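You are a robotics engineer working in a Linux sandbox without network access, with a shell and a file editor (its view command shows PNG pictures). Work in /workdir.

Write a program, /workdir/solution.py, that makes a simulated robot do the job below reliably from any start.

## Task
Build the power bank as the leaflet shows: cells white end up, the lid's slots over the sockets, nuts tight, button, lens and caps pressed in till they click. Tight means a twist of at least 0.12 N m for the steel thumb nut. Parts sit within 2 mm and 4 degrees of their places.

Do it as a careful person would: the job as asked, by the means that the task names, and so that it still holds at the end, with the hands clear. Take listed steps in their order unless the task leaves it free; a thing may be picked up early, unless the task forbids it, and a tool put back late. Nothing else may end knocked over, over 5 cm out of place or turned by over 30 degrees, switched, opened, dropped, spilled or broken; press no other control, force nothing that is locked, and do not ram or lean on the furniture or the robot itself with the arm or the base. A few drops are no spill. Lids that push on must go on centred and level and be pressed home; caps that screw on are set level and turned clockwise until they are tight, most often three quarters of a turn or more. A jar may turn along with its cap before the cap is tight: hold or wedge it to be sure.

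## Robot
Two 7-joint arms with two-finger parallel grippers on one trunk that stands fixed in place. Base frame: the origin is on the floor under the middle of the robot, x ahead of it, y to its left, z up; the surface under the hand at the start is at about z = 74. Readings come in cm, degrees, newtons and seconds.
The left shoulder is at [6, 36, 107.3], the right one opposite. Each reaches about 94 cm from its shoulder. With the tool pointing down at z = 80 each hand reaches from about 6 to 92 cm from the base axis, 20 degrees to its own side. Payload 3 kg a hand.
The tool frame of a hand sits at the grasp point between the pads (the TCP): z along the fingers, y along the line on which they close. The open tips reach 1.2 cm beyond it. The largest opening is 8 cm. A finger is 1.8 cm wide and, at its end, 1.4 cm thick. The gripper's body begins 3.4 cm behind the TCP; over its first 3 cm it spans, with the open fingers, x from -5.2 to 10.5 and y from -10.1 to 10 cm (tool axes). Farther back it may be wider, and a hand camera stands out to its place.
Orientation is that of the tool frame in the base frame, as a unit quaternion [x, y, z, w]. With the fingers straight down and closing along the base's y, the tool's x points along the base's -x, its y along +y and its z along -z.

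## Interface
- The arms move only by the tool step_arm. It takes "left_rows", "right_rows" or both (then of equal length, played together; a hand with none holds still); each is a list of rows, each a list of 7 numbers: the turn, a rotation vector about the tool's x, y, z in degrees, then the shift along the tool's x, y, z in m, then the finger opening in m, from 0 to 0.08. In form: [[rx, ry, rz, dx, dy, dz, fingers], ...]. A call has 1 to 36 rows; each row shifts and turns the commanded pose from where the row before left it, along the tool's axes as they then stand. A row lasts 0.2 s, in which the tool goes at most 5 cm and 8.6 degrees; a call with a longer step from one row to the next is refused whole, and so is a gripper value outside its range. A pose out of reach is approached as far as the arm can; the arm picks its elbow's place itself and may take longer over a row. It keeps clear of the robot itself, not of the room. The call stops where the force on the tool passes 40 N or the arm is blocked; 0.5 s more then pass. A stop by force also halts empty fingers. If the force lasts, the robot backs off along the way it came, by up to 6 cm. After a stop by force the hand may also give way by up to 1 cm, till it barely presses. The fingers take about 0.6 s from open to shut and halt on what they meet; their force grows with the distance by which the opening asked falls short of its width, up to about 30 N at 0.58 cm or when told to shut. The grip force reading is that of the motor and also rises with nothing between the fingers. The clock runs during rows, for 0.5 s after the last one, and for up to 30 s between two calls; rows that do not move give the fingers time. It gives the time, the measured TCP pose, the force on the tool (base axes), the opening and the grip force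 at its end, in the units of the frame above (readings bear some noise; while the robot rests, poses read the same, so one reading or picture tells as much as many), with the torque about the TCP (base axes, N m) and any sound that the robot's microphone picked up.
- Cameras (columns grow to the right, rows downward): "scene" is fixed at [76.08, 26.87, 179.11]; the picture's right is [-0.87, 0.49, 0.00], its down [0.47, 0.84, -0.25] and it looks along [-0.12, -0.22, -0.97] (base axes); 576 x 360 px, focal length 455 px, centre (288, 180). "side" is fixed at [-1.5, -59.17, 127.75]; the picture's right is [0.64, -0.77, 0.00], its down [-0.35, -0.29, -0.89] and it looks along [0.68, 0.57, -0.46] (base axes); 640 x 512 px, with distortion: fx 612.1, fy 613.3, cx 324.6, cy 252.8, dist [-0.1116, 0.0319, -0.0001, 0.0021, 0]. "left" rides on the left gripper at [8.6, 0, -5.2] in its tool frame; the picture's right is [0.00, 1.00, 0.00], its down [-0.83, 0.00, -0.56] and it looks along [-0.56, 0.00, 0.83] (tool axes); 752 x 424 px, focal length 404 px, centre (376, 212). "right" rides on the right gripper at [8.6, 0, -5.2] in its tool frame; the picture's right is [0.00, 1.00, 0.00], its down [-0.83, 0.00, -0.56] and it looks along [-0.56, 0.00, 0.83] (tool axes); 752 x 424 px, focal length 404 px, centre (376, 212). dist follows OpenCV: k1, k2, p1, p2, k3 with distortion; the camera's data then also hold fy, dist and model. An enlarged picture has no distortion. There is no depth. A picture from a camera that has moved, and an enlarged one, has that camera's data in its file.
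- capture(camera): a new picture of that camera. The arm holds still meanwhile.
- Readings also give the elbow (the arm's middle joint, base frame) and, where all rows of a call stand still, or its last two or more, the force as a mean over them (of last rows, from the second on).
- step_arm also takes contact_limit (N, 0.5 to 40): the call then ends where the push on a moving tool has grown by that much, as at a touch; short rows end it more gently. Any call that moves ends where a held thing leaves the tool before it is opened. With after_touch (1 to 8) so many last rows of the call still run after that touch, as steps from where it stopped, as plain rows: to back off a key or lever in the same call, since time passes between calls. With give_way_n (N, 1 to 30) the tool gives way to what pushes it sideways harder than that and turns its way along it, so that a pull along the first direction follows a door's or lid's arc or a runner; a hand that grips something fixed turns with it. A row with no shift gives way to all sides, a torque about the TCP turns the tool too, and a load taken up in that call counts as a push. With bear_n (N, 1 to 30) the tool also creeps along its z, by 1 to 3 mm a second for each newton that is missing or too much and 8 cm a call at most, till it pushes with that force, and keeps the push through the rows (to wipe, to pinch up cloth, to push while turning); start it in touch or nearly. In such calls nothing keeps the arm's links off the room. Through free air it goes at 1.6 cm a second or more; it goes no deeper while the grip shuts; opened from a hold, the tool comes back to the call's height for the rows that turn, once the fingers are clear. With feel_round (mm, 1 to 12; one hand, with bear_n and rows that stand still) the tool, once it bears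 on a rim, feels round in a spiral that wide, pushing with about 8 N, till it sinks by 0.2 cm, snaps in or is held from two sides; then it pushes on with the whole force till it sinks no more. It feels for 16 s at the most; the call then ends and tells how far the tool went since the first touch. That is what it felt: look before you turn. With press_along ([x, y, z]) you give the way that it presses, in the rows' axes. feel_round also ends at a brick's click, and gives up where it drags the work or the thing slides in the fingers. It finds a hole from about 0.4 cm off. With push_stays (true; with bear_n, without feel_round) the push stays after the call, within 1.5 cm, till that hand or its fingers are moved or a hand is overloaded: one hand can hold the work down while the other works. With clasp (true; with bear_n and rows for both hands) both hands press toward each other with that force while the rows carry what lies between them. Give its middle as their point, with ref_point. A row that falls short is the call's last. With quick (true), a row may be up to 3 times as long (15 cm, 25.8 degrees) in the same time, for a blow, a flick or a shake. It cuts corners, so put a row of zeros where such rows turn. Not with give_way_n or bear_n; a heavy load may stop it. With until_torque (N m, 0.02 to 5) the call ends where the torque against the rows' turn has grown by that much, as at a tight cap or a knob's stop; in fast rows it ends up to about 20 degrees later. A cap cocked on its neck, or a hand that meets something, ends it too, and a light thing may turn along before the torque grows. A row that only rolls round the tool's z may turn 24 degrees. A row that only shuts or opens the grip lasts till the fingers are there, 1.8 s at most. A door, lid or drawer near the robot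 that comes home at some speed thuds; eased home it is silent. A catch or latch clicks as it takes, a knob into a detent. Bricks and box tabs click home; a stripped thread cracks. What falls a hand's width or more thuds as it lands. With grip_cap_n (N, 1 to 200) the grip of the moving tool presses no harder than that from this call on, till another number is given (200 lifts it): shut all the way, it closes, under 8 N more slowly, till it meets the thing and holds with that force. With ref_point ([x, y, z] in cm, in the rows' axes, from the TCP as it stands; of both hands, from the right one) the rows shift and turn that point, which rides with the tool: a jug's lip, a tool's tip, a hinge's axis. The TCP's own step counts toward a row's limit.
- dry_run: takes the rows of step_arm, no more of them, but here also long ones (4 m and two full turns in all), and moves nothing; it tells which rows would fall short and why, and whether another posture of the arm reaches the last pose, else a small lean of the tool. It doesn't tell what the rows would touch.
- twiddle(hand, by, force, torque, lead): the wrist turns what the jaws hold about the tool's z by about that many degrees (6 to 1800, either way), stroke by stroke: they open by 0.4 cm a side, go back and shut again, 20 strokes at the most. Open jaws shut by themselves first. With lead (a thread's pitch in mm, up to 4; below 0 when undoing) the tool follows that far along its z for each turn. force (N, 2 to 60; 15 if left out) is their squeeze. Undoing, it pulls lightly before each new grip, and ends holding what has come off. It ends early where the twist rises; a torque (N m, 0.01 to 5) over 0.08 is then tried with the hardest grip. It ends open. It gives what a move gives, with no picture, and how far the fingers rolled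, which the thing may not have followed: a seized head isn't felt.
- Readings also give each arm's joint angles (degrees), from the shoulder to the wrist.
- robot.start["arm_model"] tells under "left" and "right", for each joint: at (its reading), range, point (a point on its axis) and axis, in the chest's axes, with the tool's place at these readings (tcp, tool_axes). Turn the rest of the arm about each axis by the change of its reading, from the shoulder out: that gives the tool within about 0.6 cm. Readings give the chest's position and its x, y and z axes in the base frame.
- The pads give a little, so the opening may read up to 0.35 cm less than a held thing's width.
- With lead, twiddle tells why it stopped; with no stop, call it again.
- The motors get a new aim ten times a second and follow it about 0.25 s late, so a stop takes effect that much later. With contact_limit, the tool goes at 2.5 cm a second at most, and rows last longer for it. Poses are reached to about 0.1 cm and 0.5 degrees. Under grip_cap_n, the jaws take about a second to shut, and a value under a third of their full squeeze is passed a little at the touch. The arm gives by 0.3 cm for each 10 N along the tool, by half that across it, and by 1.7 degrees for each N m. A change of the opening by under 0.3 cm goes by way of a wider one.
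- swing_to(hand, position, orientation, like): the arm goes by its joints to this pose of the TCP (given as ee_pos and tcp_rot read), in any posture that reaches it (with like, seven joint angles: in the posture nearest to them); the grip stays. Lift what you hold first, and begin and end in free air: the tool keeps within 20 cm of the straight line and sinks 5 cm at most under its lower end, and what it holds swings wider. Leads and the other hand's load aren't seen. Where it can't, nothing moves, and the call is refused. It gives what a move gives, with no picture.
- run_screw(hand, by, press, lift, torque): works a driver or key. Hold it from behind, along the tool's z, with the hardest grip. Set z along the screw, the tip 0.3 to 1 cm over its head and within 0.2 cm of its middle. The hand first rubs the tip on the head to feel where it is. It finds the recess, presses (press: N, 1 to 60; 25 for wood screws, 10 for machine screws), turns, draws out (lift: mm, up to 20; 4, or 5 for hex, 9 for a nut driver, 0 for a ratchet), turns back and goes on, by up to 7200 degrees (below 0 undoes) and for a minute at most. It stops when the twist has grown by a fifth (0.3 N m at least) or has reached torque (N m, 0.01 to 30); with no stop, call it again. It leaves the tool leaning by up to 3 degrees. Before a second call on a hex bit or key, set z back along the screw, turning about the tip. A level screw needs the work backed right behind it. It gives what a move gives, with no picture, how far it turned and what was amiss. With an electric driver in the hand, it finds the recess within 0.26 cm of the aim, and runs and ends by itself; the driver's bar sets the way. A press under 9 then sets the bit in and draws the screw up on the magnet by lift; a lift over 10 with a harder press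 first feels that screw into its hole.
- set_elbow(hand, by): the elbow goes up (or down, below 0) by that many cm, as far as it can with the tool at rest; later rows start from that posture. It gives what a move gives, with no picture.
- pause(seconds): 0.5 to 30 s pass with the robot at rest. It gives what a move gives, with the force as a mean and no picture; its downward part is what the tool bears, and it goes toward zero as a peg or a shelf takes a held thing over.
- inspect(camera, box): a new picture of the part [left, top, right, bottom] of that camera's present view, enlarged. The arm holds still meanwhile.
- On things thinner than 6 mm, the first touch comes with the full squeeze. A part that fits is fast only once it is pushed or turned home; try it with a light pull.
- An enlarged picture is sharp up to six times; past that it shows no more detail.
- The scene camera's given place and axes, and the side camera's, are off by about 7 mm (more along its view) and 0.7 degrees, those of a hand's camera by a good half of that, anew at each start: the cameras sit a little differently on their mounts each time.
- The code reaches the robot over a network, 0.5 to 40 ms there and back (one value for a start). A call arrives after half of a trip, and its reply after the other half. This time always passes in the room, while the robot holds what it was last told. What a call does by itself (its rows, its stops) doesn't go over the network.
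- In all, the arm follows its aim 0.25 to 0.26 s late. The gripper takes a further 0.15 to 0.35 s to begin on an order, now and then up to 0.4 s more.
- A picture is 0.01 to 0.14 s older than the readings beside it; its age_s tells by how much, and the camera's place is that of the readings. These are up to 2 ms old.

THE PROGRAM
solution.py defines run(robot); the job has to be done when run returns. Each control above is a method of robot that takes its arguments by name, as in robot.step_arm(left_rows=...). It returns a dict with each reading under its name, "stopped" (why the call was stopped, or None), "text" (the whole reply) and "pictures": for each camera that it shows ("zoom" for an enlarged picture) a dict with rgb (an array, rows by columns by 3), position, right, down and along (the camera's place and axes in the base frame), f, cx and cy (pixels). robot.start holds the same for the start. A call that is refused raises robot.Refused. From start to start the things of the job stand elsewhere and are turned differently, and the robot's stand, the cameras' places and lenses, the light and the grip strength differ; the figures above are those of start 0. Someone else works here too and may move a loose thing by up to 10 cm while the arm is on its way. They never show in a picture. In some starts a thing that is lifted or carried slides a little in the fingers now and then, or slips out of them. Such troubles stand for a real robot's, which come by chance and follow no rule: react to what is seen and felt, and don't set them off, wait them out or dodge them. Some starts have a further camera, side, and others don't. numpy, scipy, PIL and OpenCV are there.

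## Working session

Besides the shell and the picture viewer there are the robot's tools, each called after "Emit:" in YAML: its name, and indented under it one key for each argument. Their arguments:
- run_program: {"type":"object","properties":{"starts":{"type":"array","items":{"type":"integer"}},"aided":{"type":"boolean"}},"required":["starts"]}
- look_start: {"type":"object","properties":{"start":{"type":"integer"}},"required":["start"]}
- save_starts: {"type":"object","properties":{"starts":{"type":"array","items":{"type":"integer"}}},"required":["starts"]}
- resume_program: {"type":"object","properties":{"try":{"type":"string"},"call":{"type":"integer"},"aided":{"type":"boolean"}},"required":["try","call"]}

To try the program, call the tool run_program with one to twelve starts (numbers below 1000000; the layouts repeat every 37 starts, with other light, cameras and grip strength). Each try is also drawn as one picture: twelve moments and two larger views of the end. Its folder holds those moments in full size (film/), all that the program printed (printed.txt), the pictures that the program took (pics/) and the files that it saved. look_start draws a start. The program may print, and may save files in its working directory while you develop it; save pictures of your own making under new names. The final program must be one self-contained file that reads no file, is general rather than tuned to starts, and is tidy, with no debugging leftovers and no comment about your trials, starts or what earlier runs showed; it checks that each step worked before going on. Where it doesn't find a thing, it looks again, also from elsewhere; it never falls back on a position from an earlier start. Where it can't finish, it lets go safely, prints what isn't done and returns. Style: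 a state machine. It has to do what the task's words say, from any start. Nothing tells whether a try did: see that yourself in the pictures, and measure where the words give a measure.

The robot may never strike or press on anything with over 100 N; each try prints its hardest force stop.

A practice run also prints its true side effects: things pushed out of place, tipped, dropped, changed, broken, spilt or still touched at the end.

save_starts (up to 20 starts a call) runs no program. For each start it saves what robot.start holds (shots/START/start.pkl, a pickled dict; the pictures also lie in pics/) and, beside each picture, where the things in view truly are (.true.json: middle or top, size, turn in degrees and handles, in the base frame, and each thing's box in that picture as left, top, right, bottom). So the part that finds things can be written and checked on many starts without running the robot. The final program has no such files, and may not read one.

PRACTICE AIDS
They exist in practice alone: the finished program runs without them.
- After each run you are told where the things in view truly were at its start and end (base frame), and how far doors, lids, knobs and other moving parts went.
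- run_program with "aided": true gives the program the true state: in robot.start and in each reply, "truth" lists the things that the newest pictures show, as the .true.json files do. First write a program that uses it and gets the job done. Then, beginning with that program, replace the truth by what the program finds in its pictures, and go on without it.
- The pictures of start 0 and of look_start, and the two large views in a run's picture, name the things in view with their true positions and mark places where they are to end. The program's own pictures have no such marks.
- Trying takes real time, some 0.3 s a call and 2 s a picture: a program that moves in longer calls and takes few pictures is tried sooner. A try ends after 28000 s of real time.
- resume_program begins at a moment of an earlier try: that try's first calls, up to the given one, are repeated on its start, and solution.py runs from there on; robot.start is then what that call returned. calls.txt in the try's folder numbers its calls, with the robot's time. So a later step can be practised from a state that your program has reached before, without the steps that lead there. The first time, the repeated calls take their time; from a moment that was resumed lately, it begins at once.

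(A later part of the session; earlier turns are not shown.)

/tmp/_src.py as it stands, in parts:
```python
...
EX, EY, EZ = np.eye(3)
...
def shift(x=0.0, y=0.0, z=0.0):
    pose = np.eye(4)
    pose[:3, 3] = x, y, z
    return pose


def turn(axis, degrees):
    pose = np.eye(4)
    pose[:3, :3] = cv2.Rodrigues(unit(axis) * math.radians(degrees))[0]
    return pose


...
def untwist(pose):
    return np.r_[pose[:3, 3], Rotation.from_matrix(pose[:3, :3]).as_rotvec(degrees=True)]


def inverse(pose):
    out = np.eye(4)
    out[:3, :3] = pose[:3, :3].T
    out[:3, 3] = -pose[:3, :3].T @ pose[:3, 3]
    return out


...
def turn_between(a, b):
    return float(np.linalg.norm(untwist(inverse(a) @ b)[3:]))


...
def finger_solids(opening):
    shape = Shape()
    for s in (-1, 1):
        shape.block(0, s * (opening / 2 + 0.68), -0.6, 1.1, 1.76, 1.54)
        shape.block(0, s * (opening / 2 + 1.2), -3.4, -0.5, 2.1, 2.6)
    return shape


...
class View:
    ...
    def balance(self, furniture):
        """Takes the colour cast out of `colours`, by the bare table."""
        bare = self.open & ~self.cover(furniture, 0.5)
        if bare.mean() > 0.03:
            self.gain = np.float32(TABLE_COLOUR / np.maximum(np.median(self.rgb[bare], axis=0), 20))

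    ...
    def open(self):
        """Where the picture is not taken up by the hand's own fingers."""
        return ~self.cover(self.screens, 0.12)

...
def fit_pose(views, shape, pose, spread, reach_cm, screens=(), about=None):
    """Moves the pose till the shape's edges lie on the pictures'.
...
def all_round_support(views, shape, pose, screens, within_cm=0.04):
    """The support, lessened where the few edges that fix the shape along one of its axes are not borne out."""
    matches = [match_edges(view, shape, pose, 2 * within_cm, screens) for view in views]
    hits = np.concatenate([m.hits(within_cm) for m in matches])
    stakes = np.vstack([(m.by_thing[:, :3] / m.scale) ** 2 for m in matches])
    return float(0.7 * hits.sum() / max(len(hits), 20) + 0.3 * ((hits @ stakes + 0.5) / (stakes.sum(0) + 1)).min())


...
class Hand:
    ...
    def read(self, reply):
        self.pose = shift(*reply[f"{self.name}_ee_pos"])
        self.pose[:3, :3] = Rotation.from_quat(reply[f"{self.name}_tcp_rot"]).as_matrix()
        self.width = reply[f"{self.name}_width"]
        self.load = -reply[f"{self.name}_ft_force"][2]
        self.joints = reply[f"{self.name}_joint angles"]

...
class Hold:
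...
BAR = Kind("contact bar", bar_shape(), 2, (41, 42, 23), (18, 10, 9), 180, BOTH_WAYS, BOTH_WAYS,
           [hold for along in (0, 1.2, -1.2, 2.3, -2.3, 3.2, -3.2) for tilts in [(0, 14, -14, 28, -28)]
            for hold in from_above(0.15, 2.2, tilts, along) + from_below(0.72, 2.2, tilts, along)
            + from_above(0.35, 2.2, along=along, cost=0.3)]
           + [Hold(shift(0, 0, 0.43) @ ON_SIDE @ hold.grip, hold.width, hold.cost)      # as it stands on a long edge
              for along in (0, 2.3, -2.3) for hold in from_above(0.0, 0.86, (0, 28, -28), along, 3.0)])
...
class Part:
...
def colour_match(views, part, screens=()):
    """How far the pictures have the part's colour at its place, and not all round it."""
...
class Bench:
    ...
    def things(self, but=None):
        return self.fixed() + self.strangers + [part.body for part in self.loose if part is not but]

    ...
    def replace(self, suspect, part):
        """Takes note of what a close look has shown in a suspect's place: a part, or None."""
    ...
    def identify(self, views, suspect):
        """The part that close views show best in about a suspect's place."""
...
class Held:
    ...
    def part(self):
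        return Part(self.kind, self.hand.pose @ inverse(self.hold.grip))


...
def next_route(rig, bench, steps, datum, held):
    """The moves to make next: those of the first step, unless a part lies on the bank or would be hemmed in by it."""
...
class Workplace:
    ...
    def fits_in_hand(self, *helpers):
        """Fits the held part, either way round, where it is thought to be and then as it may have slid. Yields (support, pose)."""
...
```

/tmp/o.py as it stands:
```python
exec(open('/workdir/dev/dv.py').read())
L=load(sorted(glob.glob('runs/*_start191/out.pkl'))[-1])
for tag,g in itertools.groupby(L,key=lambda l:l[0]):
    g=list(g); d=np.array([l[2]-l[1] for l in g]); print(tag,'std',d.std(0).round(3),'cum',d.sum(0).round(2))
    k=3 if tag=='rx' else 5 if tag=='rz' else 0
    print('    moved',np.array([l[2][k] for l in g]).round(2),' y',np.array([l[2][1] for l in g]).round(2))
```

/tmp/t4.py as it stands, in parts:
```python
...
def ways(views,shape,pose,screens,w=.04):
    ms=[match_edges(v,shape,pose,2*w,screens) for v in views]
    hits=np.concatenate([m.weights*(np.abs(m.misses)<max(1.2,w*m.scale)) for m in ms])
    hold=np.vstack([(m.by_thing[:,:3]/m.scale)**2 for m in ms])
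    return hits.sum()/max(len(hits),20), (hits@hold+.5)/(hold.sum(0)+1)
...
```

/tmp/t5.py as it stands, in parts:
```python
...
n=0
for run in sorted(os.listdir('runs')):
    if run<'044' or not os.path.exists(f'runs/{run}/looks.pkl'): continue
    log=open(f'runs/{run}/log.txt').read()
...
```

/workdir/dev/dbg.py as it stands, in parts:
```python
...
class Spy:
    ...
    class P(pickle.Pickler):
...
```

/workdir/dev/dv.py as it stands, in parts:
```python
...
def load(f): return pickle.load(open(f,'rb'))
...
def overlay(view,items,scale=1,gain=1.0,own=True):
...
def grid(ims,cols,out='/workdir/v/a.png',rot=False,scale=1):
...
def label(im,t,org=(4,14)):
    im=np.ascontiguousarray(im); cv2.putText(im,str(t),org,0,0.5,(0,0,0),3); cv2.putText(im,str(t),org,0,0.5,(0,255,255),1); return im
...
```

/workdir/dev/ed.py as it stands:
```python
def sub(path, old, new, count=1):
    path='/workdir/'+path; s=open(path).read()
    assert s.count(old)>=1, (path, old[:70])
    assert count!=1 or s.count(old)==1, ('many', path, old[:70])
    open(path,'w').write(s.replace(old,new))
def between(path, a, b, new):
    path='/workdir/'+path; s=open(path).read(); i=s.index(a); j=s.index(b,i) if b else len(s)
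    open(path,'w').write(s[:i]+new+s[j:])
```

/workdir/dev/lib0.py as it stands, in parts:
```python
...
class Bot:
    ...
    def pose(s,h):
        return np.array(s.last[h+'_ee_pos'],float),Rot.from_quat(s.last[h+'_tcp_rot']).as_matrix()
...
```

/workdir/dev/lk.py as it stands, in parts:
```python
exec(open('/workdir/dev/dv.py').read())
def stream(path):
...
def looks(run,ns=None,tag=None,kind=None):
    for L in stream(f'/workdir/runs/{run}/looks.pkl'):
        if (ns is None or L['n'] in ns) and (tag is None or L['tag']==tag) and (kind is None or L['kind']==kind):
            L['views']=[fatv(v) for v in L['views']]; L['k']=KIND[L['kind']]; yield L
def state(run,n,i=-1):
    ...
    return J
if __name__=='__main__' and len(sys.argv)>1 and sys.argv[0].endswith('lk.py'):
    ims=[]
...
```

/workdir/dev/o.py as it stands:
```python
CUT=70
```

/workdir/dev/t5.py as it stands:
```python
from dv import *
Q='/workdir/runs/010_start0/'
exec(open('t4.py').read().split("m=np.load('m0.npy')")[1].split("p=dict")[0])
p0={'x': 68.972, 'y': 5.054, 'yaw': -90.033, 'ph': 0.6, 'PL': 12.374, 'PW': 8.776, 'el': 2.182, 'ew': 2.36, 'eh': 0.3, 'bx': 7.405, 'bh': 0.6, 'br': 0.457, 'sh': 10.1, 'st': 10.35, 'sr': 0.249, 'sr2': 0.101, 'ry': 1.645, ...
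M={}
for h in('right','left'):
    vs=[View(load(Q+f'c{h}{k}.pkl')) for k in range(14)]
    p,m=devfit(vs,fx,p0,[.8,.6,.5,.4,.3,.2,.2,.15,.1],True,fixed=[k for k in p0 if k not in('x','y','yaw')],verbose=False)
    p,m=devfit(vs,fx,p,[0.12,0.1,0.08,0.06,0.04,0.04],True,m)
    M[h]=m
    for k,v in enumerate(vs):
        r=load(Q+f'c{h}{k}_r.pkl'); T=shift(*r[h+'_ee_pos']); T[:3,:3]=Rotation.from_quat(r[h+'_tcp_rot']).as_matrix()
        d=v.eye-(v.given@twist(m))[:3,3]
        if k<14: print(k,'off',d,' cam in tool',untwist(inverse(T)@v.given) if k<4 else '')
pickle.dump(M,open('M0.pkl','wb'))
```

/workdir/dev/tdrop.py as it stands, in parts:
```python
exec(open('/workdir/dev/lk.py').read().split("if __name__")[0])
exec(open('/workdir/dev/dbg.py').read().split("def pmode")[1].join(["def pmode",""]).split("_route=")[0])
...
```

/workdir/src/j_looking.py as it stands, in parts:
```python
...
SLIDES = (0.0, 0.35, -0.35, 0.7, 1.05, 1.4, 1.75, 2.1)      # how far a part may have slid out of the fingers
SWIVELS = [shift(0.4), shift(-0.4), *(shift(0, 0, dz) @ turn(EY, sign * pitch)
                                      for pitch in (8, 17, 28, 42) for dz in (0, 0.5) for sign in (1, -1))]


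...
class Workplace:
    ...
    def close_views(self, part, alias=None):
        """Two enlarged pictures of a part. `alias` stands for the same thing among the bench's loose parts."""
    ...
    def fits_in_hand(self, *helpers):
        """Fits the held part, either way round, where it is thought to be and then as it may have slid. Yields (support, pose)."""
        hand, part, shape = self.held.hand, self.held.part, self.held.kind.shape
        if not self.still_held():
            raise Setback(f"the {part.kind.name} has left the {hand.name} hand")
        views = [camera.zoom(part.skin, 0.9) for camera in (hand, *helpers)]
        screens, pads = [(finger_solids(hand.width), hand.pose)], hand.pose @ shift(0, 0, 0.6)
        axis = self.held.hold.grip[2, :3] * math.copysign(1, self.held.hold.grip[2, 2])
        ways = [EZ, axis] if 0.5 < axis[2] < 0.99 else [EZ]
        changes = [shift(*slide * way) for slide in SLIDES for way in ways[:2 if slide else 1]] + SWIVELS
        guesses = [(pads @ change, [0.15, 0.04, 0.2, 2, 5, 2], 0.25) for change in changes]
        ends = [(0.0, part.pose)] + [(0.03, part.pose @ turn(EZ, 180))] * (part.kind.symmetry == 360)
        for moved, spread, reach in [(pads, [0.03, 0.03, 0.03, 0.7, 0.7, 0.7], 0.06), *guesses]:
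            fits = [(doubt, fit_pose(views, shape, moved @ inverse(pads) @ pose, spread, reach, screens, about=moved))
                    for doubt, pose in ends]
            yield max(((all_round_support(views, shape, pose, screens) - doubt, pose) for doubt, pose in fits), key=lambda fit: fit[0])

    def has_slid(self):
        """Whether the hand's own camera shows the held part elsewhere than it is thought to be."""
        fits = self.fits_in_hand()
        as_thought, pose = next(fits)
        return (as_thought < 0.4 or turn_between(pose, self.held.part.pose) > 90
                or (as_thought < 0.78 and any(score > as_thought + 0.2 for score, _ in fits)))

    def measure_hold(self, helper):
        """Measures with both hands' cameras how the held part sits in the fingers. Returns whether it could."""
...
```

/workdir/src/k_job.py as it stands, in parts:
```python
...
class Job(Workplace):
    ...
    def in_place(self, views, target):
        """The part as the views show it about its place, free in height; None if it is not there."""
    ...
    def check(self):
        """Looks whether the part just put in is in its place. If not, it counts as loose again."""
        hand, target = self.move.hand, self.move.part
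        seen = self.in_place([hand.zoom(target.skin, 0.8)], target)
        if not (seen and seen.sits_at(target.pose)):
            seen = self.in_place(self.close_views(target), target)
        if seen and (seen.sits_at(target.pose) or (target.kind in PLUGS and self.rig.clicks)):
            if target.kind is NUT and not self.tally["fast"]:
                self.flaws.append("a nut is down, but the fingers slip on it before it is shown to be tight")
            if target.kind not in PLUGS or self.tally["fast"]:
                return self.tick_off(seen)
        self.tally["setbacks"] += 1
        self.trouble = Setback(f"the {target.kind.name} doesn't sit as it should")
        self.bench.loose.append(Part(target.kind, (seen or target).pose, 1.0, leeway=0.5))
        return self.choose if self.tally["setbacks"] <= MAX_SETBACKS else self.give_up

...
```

```bash
cd /workdir; python3 - <<'E'
import sys; sys.path.insert(0,'/workdir/dev')
from ed import *
sub('src/k_job.py','''            seen = self.in_place(self.close_views(target), target)
''','''            seen = self.in_place(self.close_views(target), target) or seen
''')
sub('src/j_looking.py','''        ends = [(0.0, part.pose)] + [(0.03, part.pose @ turn(EZ, 180))] * (part.kind.symmetry == 360)
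''','''        ends = [(0.0, part.pose)] + [(0.03, part.pose @ turn(EZ, 180))] * (part.kind.symmetry == 360)
        ends += [(0.2, part.pose @ BAR.end_for_end)] * (part.kind is BAR)
''')
E
cat > /tmp/t8.py <<'E'
exec(open('/workdir/dev/lk.py').read().split("if __name__")[0])
from types import SimpleNamespace as NS
def mk(L):
    V=L['views']; W=Workplace.__new__(Workplace); h=NS(pose=V[0].tool,width=V[0].width,zoom=lambda *a:V[0],name='x')
    W.rig=NS(drops=0); W.held=Held(h,L['k'],Hold(inverse(L['before'])@h.pose,h.width,0)); return W,(NS(zoom=lambda *a:V[1]) if len(V)>1 else None)
R=[]
runs=[r for r in sorted(os.listdir('runs')) if r>='044' and os.path.exists(f'runs/{r}/looks.pkl')]
for run in runs[int(sys.argv[1])::2]:
    for L in looks(run,kind='contact bar'):
        if L['tag'] not in('two','hand'): continue
        V=L['views']; P=L['after']; scr=[(finger_solids(V[0].width),V[0].tool)]
        s=[all_round_support(V,BAR.shape,fit_pose(V,BAR.shape,Q,[.03,.03,.03,.7,.7,.7],.06,scr),scr) for Q in (P,P@BAR.end_for_end)]
        R.append((round(s[1]-s[0],2),round(s[0],2),run,L['n'],L['tag']))
        if run=='054_start350' and L['n']>520:
            W,o=mk(L); print(L['n'],s,W.has_slid() if o is None else (W.measure_hold(o),turn_between(W.held.part.pose,P)))
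print(len(R),sorted(R)[::-1][:7])
E
export OMP_NUM_THREADS=1; (python3 /tmp/t8.py 0 > /tmp/o0 2>&1 &  python3 /tmp/t8.py 1 > /tmp/o1 2>&1; wait); cat /tmp/o0 /tmp/o1 | cut -c1-600 | head -30
cat > /tmp/t9.py <<'E'
exec(open('/workdir/dev/lk.py').read().split("if __name__")[0])
L=list(looks('054_start350',[552],'place'))[0]; J=state('054_start350',545); B=J.bench
sus=Part(BAR,L['before'],1.0,leeway=.5); B.loose.append(sus)
for v in L['views']: v.balance(B.things())
b=B.identify(L['views'],sus); print(b.middle,b.pose[2,2],b.score,colour_match(L['views'],b,B.things(but=sus)))
b.sure=True; B.replace(sus,b); J.held=None
r=next_route(J.rig,B,J.steps,J.datum,None); print([(m.name,m.hand.name,round(m.cost,1)) for m in r] if r else r)
E
python3 /tmp/t9.py
```

```text
525 [0.6881888471305203, 0.9324463219072489] (True, 179.94139830269077)
538 [0.4792655411109069, 0.9858317519890283] True
69 [(0.51, 0.48, '054_start350', 538, 'hand'), (0.24, 0.69, '054_start350', 525, 'two'), (0.15, 0.37, '052_start328', 469, 'hand'), (0.1, 0.82, '053_start338', 765, 'hand'), (0.07, 0.86, '044_start302', 664, 'hand'), (0.07, 0.8, '051_start322', 412, 'hand'), (0.06, 0.89, '052_start330', 561, 'hand')]
72 [(0.16, 0.75, '050_start315', 393, 'hand'), (0.08, 0.83, '052_start333', 642, 'hand'), (0.08, 0.83, '044_start303', 401, 'hand'), (0.06, 0.8, '051_start319', 452, 'hand'), (0.06, 0.79, '050_start317', 541, 'hand'), (0.06, 0.78, '053_start335', 440, 'hand'), (0.06, 0.38, '052_start327', 708, 'hand')]
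[ 72.356 -10.031  81.96 ] -0.9999994423241132 0.88881916 0.6963403992895697
[('pick', 'right', np.float64(14.8)), ('put_down', 'right', np.float64(5.0))]
```

```bash
cd /workdir; P='route|look|SLID|!!|left the tool|in tool|as thought' W=170 dev/ev 054_start346 550 680; cat > /tmp/ends.py <<'E'
exec(open('/workdir/dev/dv.py').read())
ims=[]
for r in sorted(glob.glob(f'/workdir/runs/{sys.argv[1]}_*')):
    if os.path.exists(r+'/endview.pkl'):
        o=load(r+'/endview.pkl'); ims.append(label(cv2.imdecode(np.frombuffer(o['png'],np.uint8),1)[:,:,::-1].copy(),r[-3:]))
grid(ims,4,scale=.45)
E
python3 /tmp/ends.py 054
```

```text
 look#550 place contact bar score 0.98 moved [-0.01 -0.05 -0.06 0.06 -1.5 0.22]
 route ('socket board', '+z', ([67.47, -22.08, 76.62])) pickRt0y90o6.40^0.00c0.2 > carryRt0y90o6.40^0.70c1.8
 look#553 hover socket board score 0.90 moved [0.04 0.05 0.01 -0.06 -0.04 0.03]
 route ('socket board', '+z', ([68.99, -5. , 82.38])) carryRt0y90o6.40^0.71c1.9
 look#563 hand socket board score 0.91 moved [-0. 0.02 0.01 0.46 -0.23 -0.01]
 as thought 0.91 
 look#584 two socket board score 0.34 moved [-0. 0.01 -0. -0.25 -0.1 0.67]
 as thought 0.34 False in tool [-0. 0. 0. 0. 0. -0.]
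!! SETBACK the socket board is not to be made out in the fingers
 look#644 examine socket board score 0.91 moved [0.01 0.02 -0.01 0.03 0. -0.05]
 route ('socket board', '+z', ([46.67, -20.63, 74.42])) pickRt0y-24o4.40^0.00c2.0 > carryRt0y0o3.44^0.96c4.8
 look#652 hover socket board score 0.98 moved [0.03 0.02 -0.02 0.03 0.06 0.07]
 route ('socket board', '+z', ([68.99, -5. , 82.38])) carryRt0y0o3.44^1.02c4.9
 look#664 hand socket board score 0.89 moved [0.02 0. 0.01 0.19 -0.03 0.06]
 as thought 0.89 
 look#671 place socket board score 0.87 moved [-0.04 0.03 -0.07 0.01 -0.15 0.1 ]
 route ('sleeve', '+z', ([50. , -2.6 , 77.85])) pickRt0y5o7.37^0.00c0.4 > carryRt0y90o6.87^0.00c0.8
 look#674 hover sleeve score 0.77 moved [-0.03 0.05 0.02 0.02 -0.06 -0. ]
```

View /workdir/v/a.png

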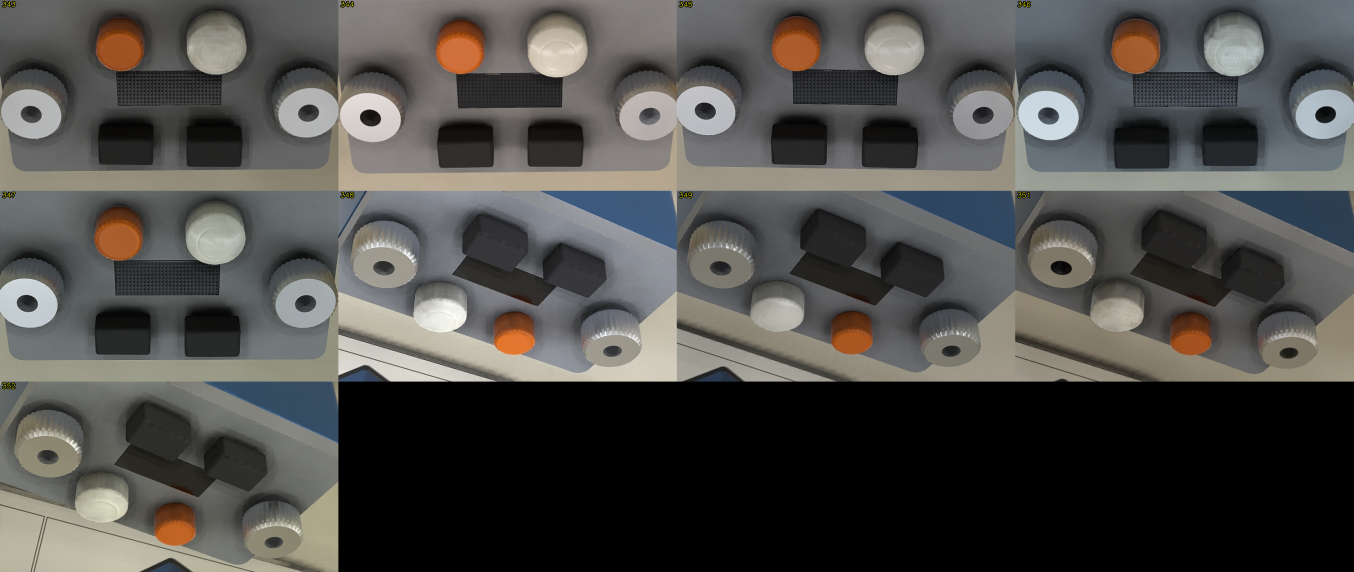

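```bash
cd /workdir; W=130 dev/lg 054_start346 563 584 | sed -E 's/ q-?[0-9]+(,-?[0-9]+){6}//'; python3 dev/lk.py 054_start346:563,584; sed -n '/^def all_round_support/,/^$/p' src/d_vision.py
```

```text
 look#563 hand socket board score 0.91 moved [-0. 0.02 0.01 0.46 -0.23 -0.01]
 as thought 0.91 
== #563 784s cpu101 enter socket board(11)
 #564 785s step R5 68.98,-5.06,11.12 err[-0.01 -0.04 0.06] F[0. 0.1 -0.2] w4.91 cl4.0 
 #565 786s step R2 68.94,-5.06,11.01 err[-0.05 -0.04 -0.05] F[-0.2 0.9 -1. ] w4.91 cl4.0 
 #566 787s step R2 68.95,-5.05,11.02 err[-0.04 -0.03 -0.04] F[0.2 -0.1 -0.2] w4.91 cl4.0 
 #567 789s step R14 68.99,-5.01,10.63 err[0. 0.01 1.41] F[0. -1.6 -0.4] w4.91 cl4.0 @row 5: TOUCH
 #568 789s step R1 69.00,-5.00,10.88 err[0.01 0.01 0. ] F[-0.6 0.6 -0.7] w4.91 
 #569 790s step R3 69.00,-5.00,10.88 err[0.01 0.02 0. ] F[-0.1 -0.2 -0.2] w4.91 cl4.0 
 #570 792s step R13 69.04,-4.97,10.71 err[0.05 0.05 1.49] F[-0.2 -0.4 -0.1] w4.91 cl4.0 @row 3: TOUCH
 #571 792s step R1 69.05,-4.99,11.03 err[0.01 -0.02 0.07] F[-0.8 -0.1 -0.3] w4.91 
 #572 794s step R3 68.88,-4.99,11.00 err[-0.11 0.03 0.04] F[-0.1 0.1 -0.2] w4.91 cl4.0 
 #573 794s step R2 68.98,-5.10,10.98 err[-0.01 -0.08 0.02] F[0.1 0.5 -0.9] w4.91 cl4.0 
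 #574 795s step R2 68.99,-4.98,10.96 err[0. 0.04 0. ] F[-0.3 0.8 0.1] w4.91 cl4.0 
 #575 797s step R13 69.06,-4.99,10.66 err[0.07 0.03 1.44] F[-0.5 -0.6 -0.4] w4.91 cl4.0 @row 4: TOUCH
 #576 797s step R1 69.08,-4.98,10.92 err[0.02 0.01 0.01] F[0.3 0.6 -0.7] w4.91 
 #577 798s step R3 69.08,-5.11,12.11 err[0.02 -0.12 -0. ] F[-0.7 -0.4 0.4] w4.91 
== #577 798s cpu101 measure socket board(11)
 #579 804s step R24 51.95,-2.05,18.15 err[-0.05 -0.05 0.15] F[0. -0.1 -0.3] w4.91 
 #580 807s swin L0 51.73,9.40,25.10 err[9.73 -38.6 -8.9 ] F[1.8 -0.4 -0.9] w7.97 
 #582 809s step L5 51.74,9.43,25.11 err[-0.02 -0.01 0.05] F[-0. 0.1 -0. ] w7.97 
 look#584 two socket board score 0.34 moved [-0. 0.01 -0. -0.25 -0.1 0.67]
 as thought 0.34 False in tool [-0. 0. 0. 0. 0. -0.]
def all_round_support(views, shape, pose, screens, within_cm=0.04):
    """The support, lessened where the few edges that fix the shape along one of its axes are not borne out."""
    matches = [match_edges(view, shape, pose, 2 * within_cm, screens) for view in views]
    hits = np.concatenate([m.hits(within_cm) for m in matches])
    stakes = np.vstack([(m.by_thing[:, :3] / m.scale) ** 2 for m in matches])
    return float(0.7 * hits.sum() / max(len(hits), 20) + 0.3 * ((hits @ stakes + 0.5) / (stakes.sum(0) + 1)).min())
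```

View /workdir/v/a.png

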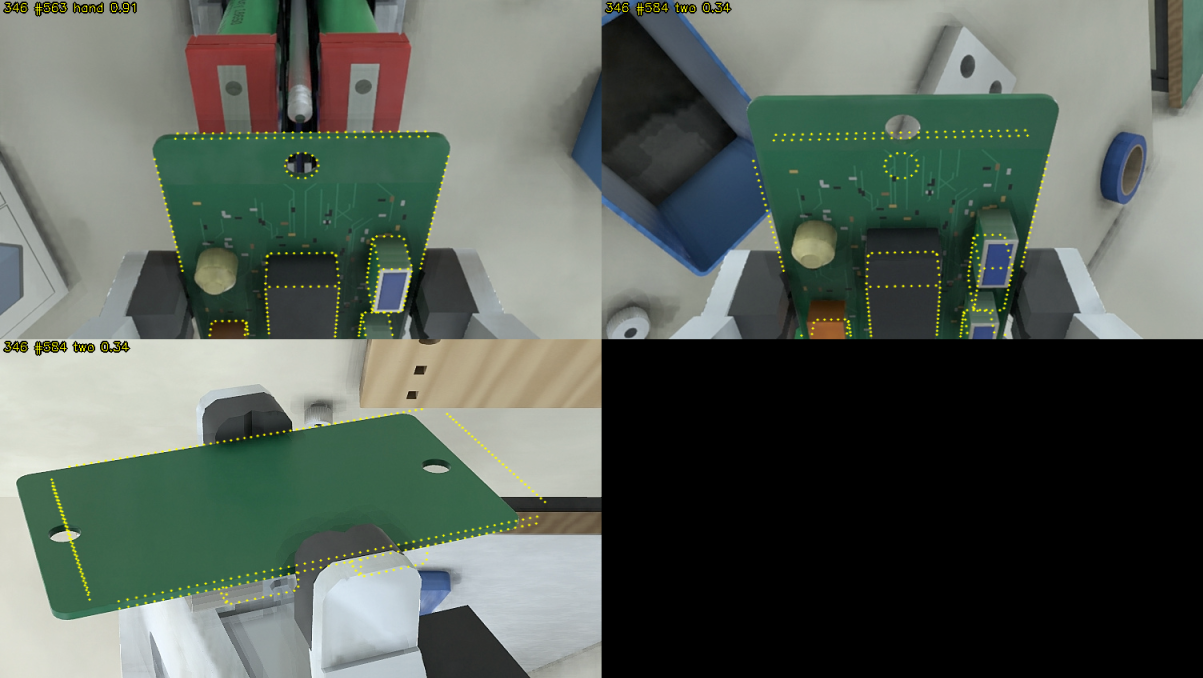

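```bash
cd /workdir; python3 - <<'E'
import sys; sys.path.insert(0,'/workdir/dev')
from ed import *
sub('src/j_looking.py','''SWIVELS = [shift(0.4), shift(-0.4), *(shift(0, 0, dz) @ turn(EY, sign * pitch)
                                      for pitch in (8, 17, 28, 42) for dz in (0, 0.5) for sign in (1, -1))]
''','''SWIVELS = [*(shift(sign * dx, 0, dz) for dz in (0, 0.45) for dx in (0.4, 0.8, 1.2) for sign in (1, -1)),
           *(shift(0, 0, dz) @ turn(EY, sign * pitch) for pitch in (8, 17, 28, 42) for dz in (0, 0.5) for sign in (1, -1))]
''')
E
sed -e "s/for run in sorted(os.listdir('runs')):/for run in sorted(os.listdir('runs'))[int(sys.argv[1])::2]:/; s/run<'044'/run<'050'/" /tmp/t5.py > /tmp/t5b.py
export OMP_NUM_THREADS=1; (timeout 500 python3 /tmp/t5b.py 0 > /tmp/o0 2>&1 &  timeout 500 python3 /tmp/t5b.py 1 > /tmp/o1 2>&1; wait); cat /tmp/o0 /tmp/o1 | cut -c1-160 | head -40
```

```text
050_start312 226 cell hand False -> True
051_start320 901 cap two True differs 0.22 2.0 [-0.03  0.1   0.55]
051_start320 1154 cap two True differs 0.25 21.0 [ 0.01 -0.06 -0.04]
051_start322 629 lens two True differs 0.01 2.0 [-0.03  0.01  0.03]
051_start322 651 lens two True differs 0.01 9.4 [-0.01  0.08 -0.09]
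051_start326 472 contact bar hand True -> False
052_start330 1150 cap hand False -> True
053_start336 217 cell hand False -> True
053_start336 750 charging board two False differs 0.22 1.7 [-0.  0.  0.]
053_start336 1445 cap two True differs 0.38 8.6 [ 0.24 -0.25  0.26]
053_start338 902 sleeve two True differs 0.07 0.4 [ 0.14 -1.2  -0.78]
053_start342 1141 cap two True differs 0.49 4.0 [ 0.27  0.38 -0.3 ]
054_start346 584 socket board two True differs 0.68 0.9 [-0.63  0.2   0.13]
054_start346 1051 cap two True differs 0.07 0.7 [-0.01  0.07 -0.01]
054_start350 525 contact bar two True differs 0.0 179.9 [-0.04 -0.52  0.67]
054_start350 538 contact bar hand False -> True
050_start311 273 cell hand False -> True
050_start311 294 cell hand False -> True
050_start311 342 cell hand False -> True
050_start311 427 cell two True differs 1.75 0.1 [-0.52  0.81 -0.66]
050_start311 433 cell hand False -> True
050_start311 440 cell hand False -> True
050_start311 447 cell hand False -> True
050_start313 334 cell hand False -> True
051_start325 219 cell hand True -> False
051_start325 520 sleeve hand False -> True
052_start327 670 charging board two True differs 0.07 0.1 [-0.01 -0.33 -0.  ]
052_start333 550 cell hand True -> False
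052_start333 786 socket board hand False -> True
053_start335 1185 cap two True differs 0.04 2.5 [-0.08  0.04 -0.05]
053_start337 340 cell hand False -> True
054_start343 422 socket board hand False -> True
054_start351 885 cap two True differs 0.03 2.7 [-0.02 -0.06  0.04]
```

```bash
cd /workdir; cat > /tmp/t10.py <<'E'
exec(open('/workdir/dev/lk.py').read().split("if __name__")[0])
from types import SimpleNamespace as NS
def mk(L):
    V=L['views']; W=Workplace.__new__(Workplace); h=NS(pose=V[0].tool,width=V[0].width,zoom=lambda *a:V[0],name='x')
    W.rig=NS(drops=0); W.held=Held(h,L['k'],Hold(inverse(L['before'])@h.pose,h.width,0)); return W,(NS(zoom=lambda *a:V[1]) if len(V)>1 else None)
ims=[]
for a in sys.argv[1:]:
    run,n=a.split(':')
    for L in looks(run,[int(n)]):
        if L['tag'] not in('two','hand'): continue
        W,o=mk(L); F=list(W.fits_in_hand(*([o] if o else []))); k=max(range(len(F)),key=lambda i:F[i][0]); pads=W.held.hand.pose@shift(0,0,.6)
        print(a,L['kind'],'thought',round(F[0][0],2),'logged',round(L['score'],2),'best',round(F[k][0],2),k,len(F),untwist(inverse(pads)@F[k][1]@inverse(L['before'])@pads).round(2))
        for v in L['views']: ims.append(label(overlay(v,[(L['k'].shape,L['after']),(L['k'].shape,F[k][1])],gain=1.4,own=False),a))
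grid(ims,3,scale=.6)
E
python3 /tmp/t10.py 053_start336:1445 053_start342:1141 053_start336:217 053_start337:340 054_start343:422 050_start311:273 050_start311:427
```

```text
053_start336:1445 cap thought 0.32 logged 0.57 best 0.64 16 37 [-0.34 -0.02  0.28  0.95  2.33  1.43]
053_start342:1141 cap thought 0.46 logged 0.6 best 0.58 16 37 [-0.4  -0.02  0.38  2.84  0.31  2.92]
053_start336:217 cell thought 0.59 logged 0.99 best 0.96 1 37 [ 0.06  0.    0.02  0.33 -0.5  -0.  ]
053_start337:340 cell thought 0.73 logged 0.97 best 0.96 21 37 [ 0.07  0.01 -0.01  0.28  0.43 -0.01]
054_start343:422 socket board thought 0.56 logged 0.79 best 0.92 23 37 [-0.03 -0.01  0.1   0.25 -0.61 -0.04]
050_start311:273 cell thought 0.66 logged 0.82 best 0.95 22 37 [ 0.04 -0.01  0.03 -0.54 -0.91 -0.  ]
050_start311:427 cell thought 0.22 logged 0.74 best 0.91 9 44 [ 0.53 -0.02  1.04  0.57 -0.13 -0.18]
```

View /workdir/v/a.png

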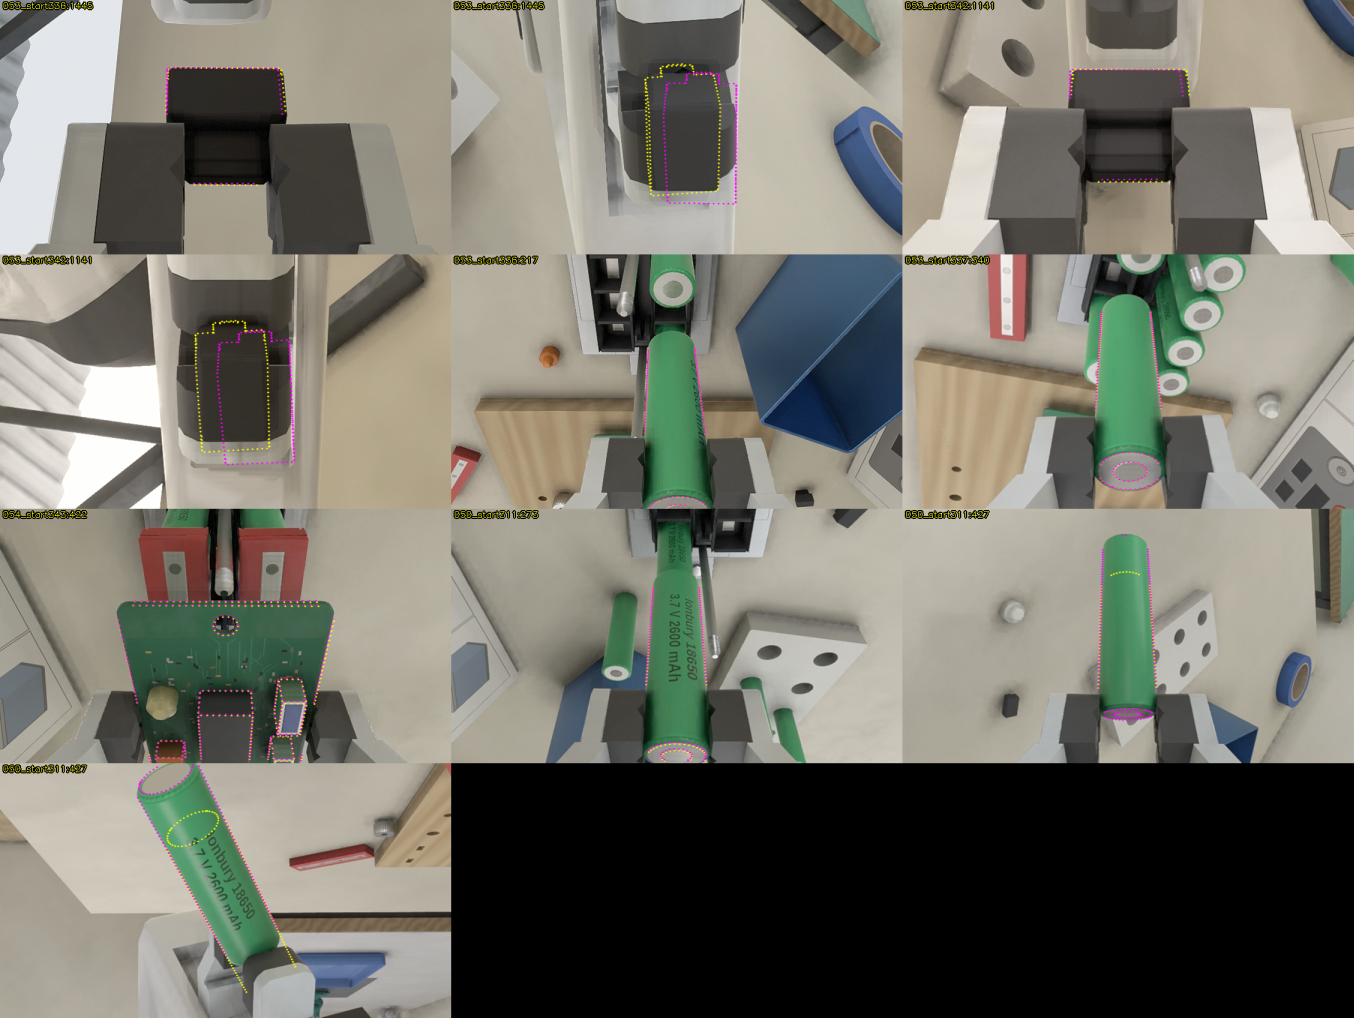

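```bash
cd /workdir; python3 - <<'E'
import sys; sys.path.insert(0,'/workdir/dev')
from ed import *
sub('src/j_looking.py','''SWIVELS = [*(shift(sign * dx, 0, dz) for dz in (0, 0.45) for dx in (0.4, 0.8, 1.2) for sign in (1, -1)),
           *(shift(0, 0, dz) @ turn(EY, sign * pitch) for pitch in (8, 17, 28, 42) for dz in (0, 0.5) for sign in (1, -1))]
''','''SWIVELS = [shift(0.4), shift(-0.4), *(shift(0, 0, dz) @ turn(EY, sign * pitch)
                                      for pitch in (8, 17, 28, 42) for dz in (0, 0.5) for sign in (1, -1))]
SIDESLIPS = [shift(sign * dx, 0, dz) for dx, dz in ((0.8, 0), (1.2, 0), (0.4, 0.45), (0.8, 0.45)) for sign in (1, -1)]
''')
sub('src/j_looking.py','''for way in ways[:2 if slide else 1]] + SWIVELS
''','''for way in ways[:2 if slide else 1]] + SWIVELS
        changes += [] if part.kind.small else SIDESLIPS
''')
E
python3 /tmp/t10.py 053_start336:1445 053_start342:1141 054_start346:584; dev/mk dev/dbg.py dev/o.py; mkdir -p backup/c0315; cp src/*.py backup/c0315
```

```text
053_start336:1445 cap thought 0.32 logged 0.57 best 0.59 2 27 [ 0.08 -0.01  0.01 -0.22 -6.12  0.2 ]
053_start342:1141 cap thought 0.46 logged 0.6 best 0.56 1 27 [ 0.07  0.    0.01  0.22 -4.49  0.04]
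054_start346:584 socket board thought 0.33 logged 0.34 best 0.72 31 35 [ 0.67  0.    0.05  0.23 -0.61 -0.02]
2887 solution.py
```

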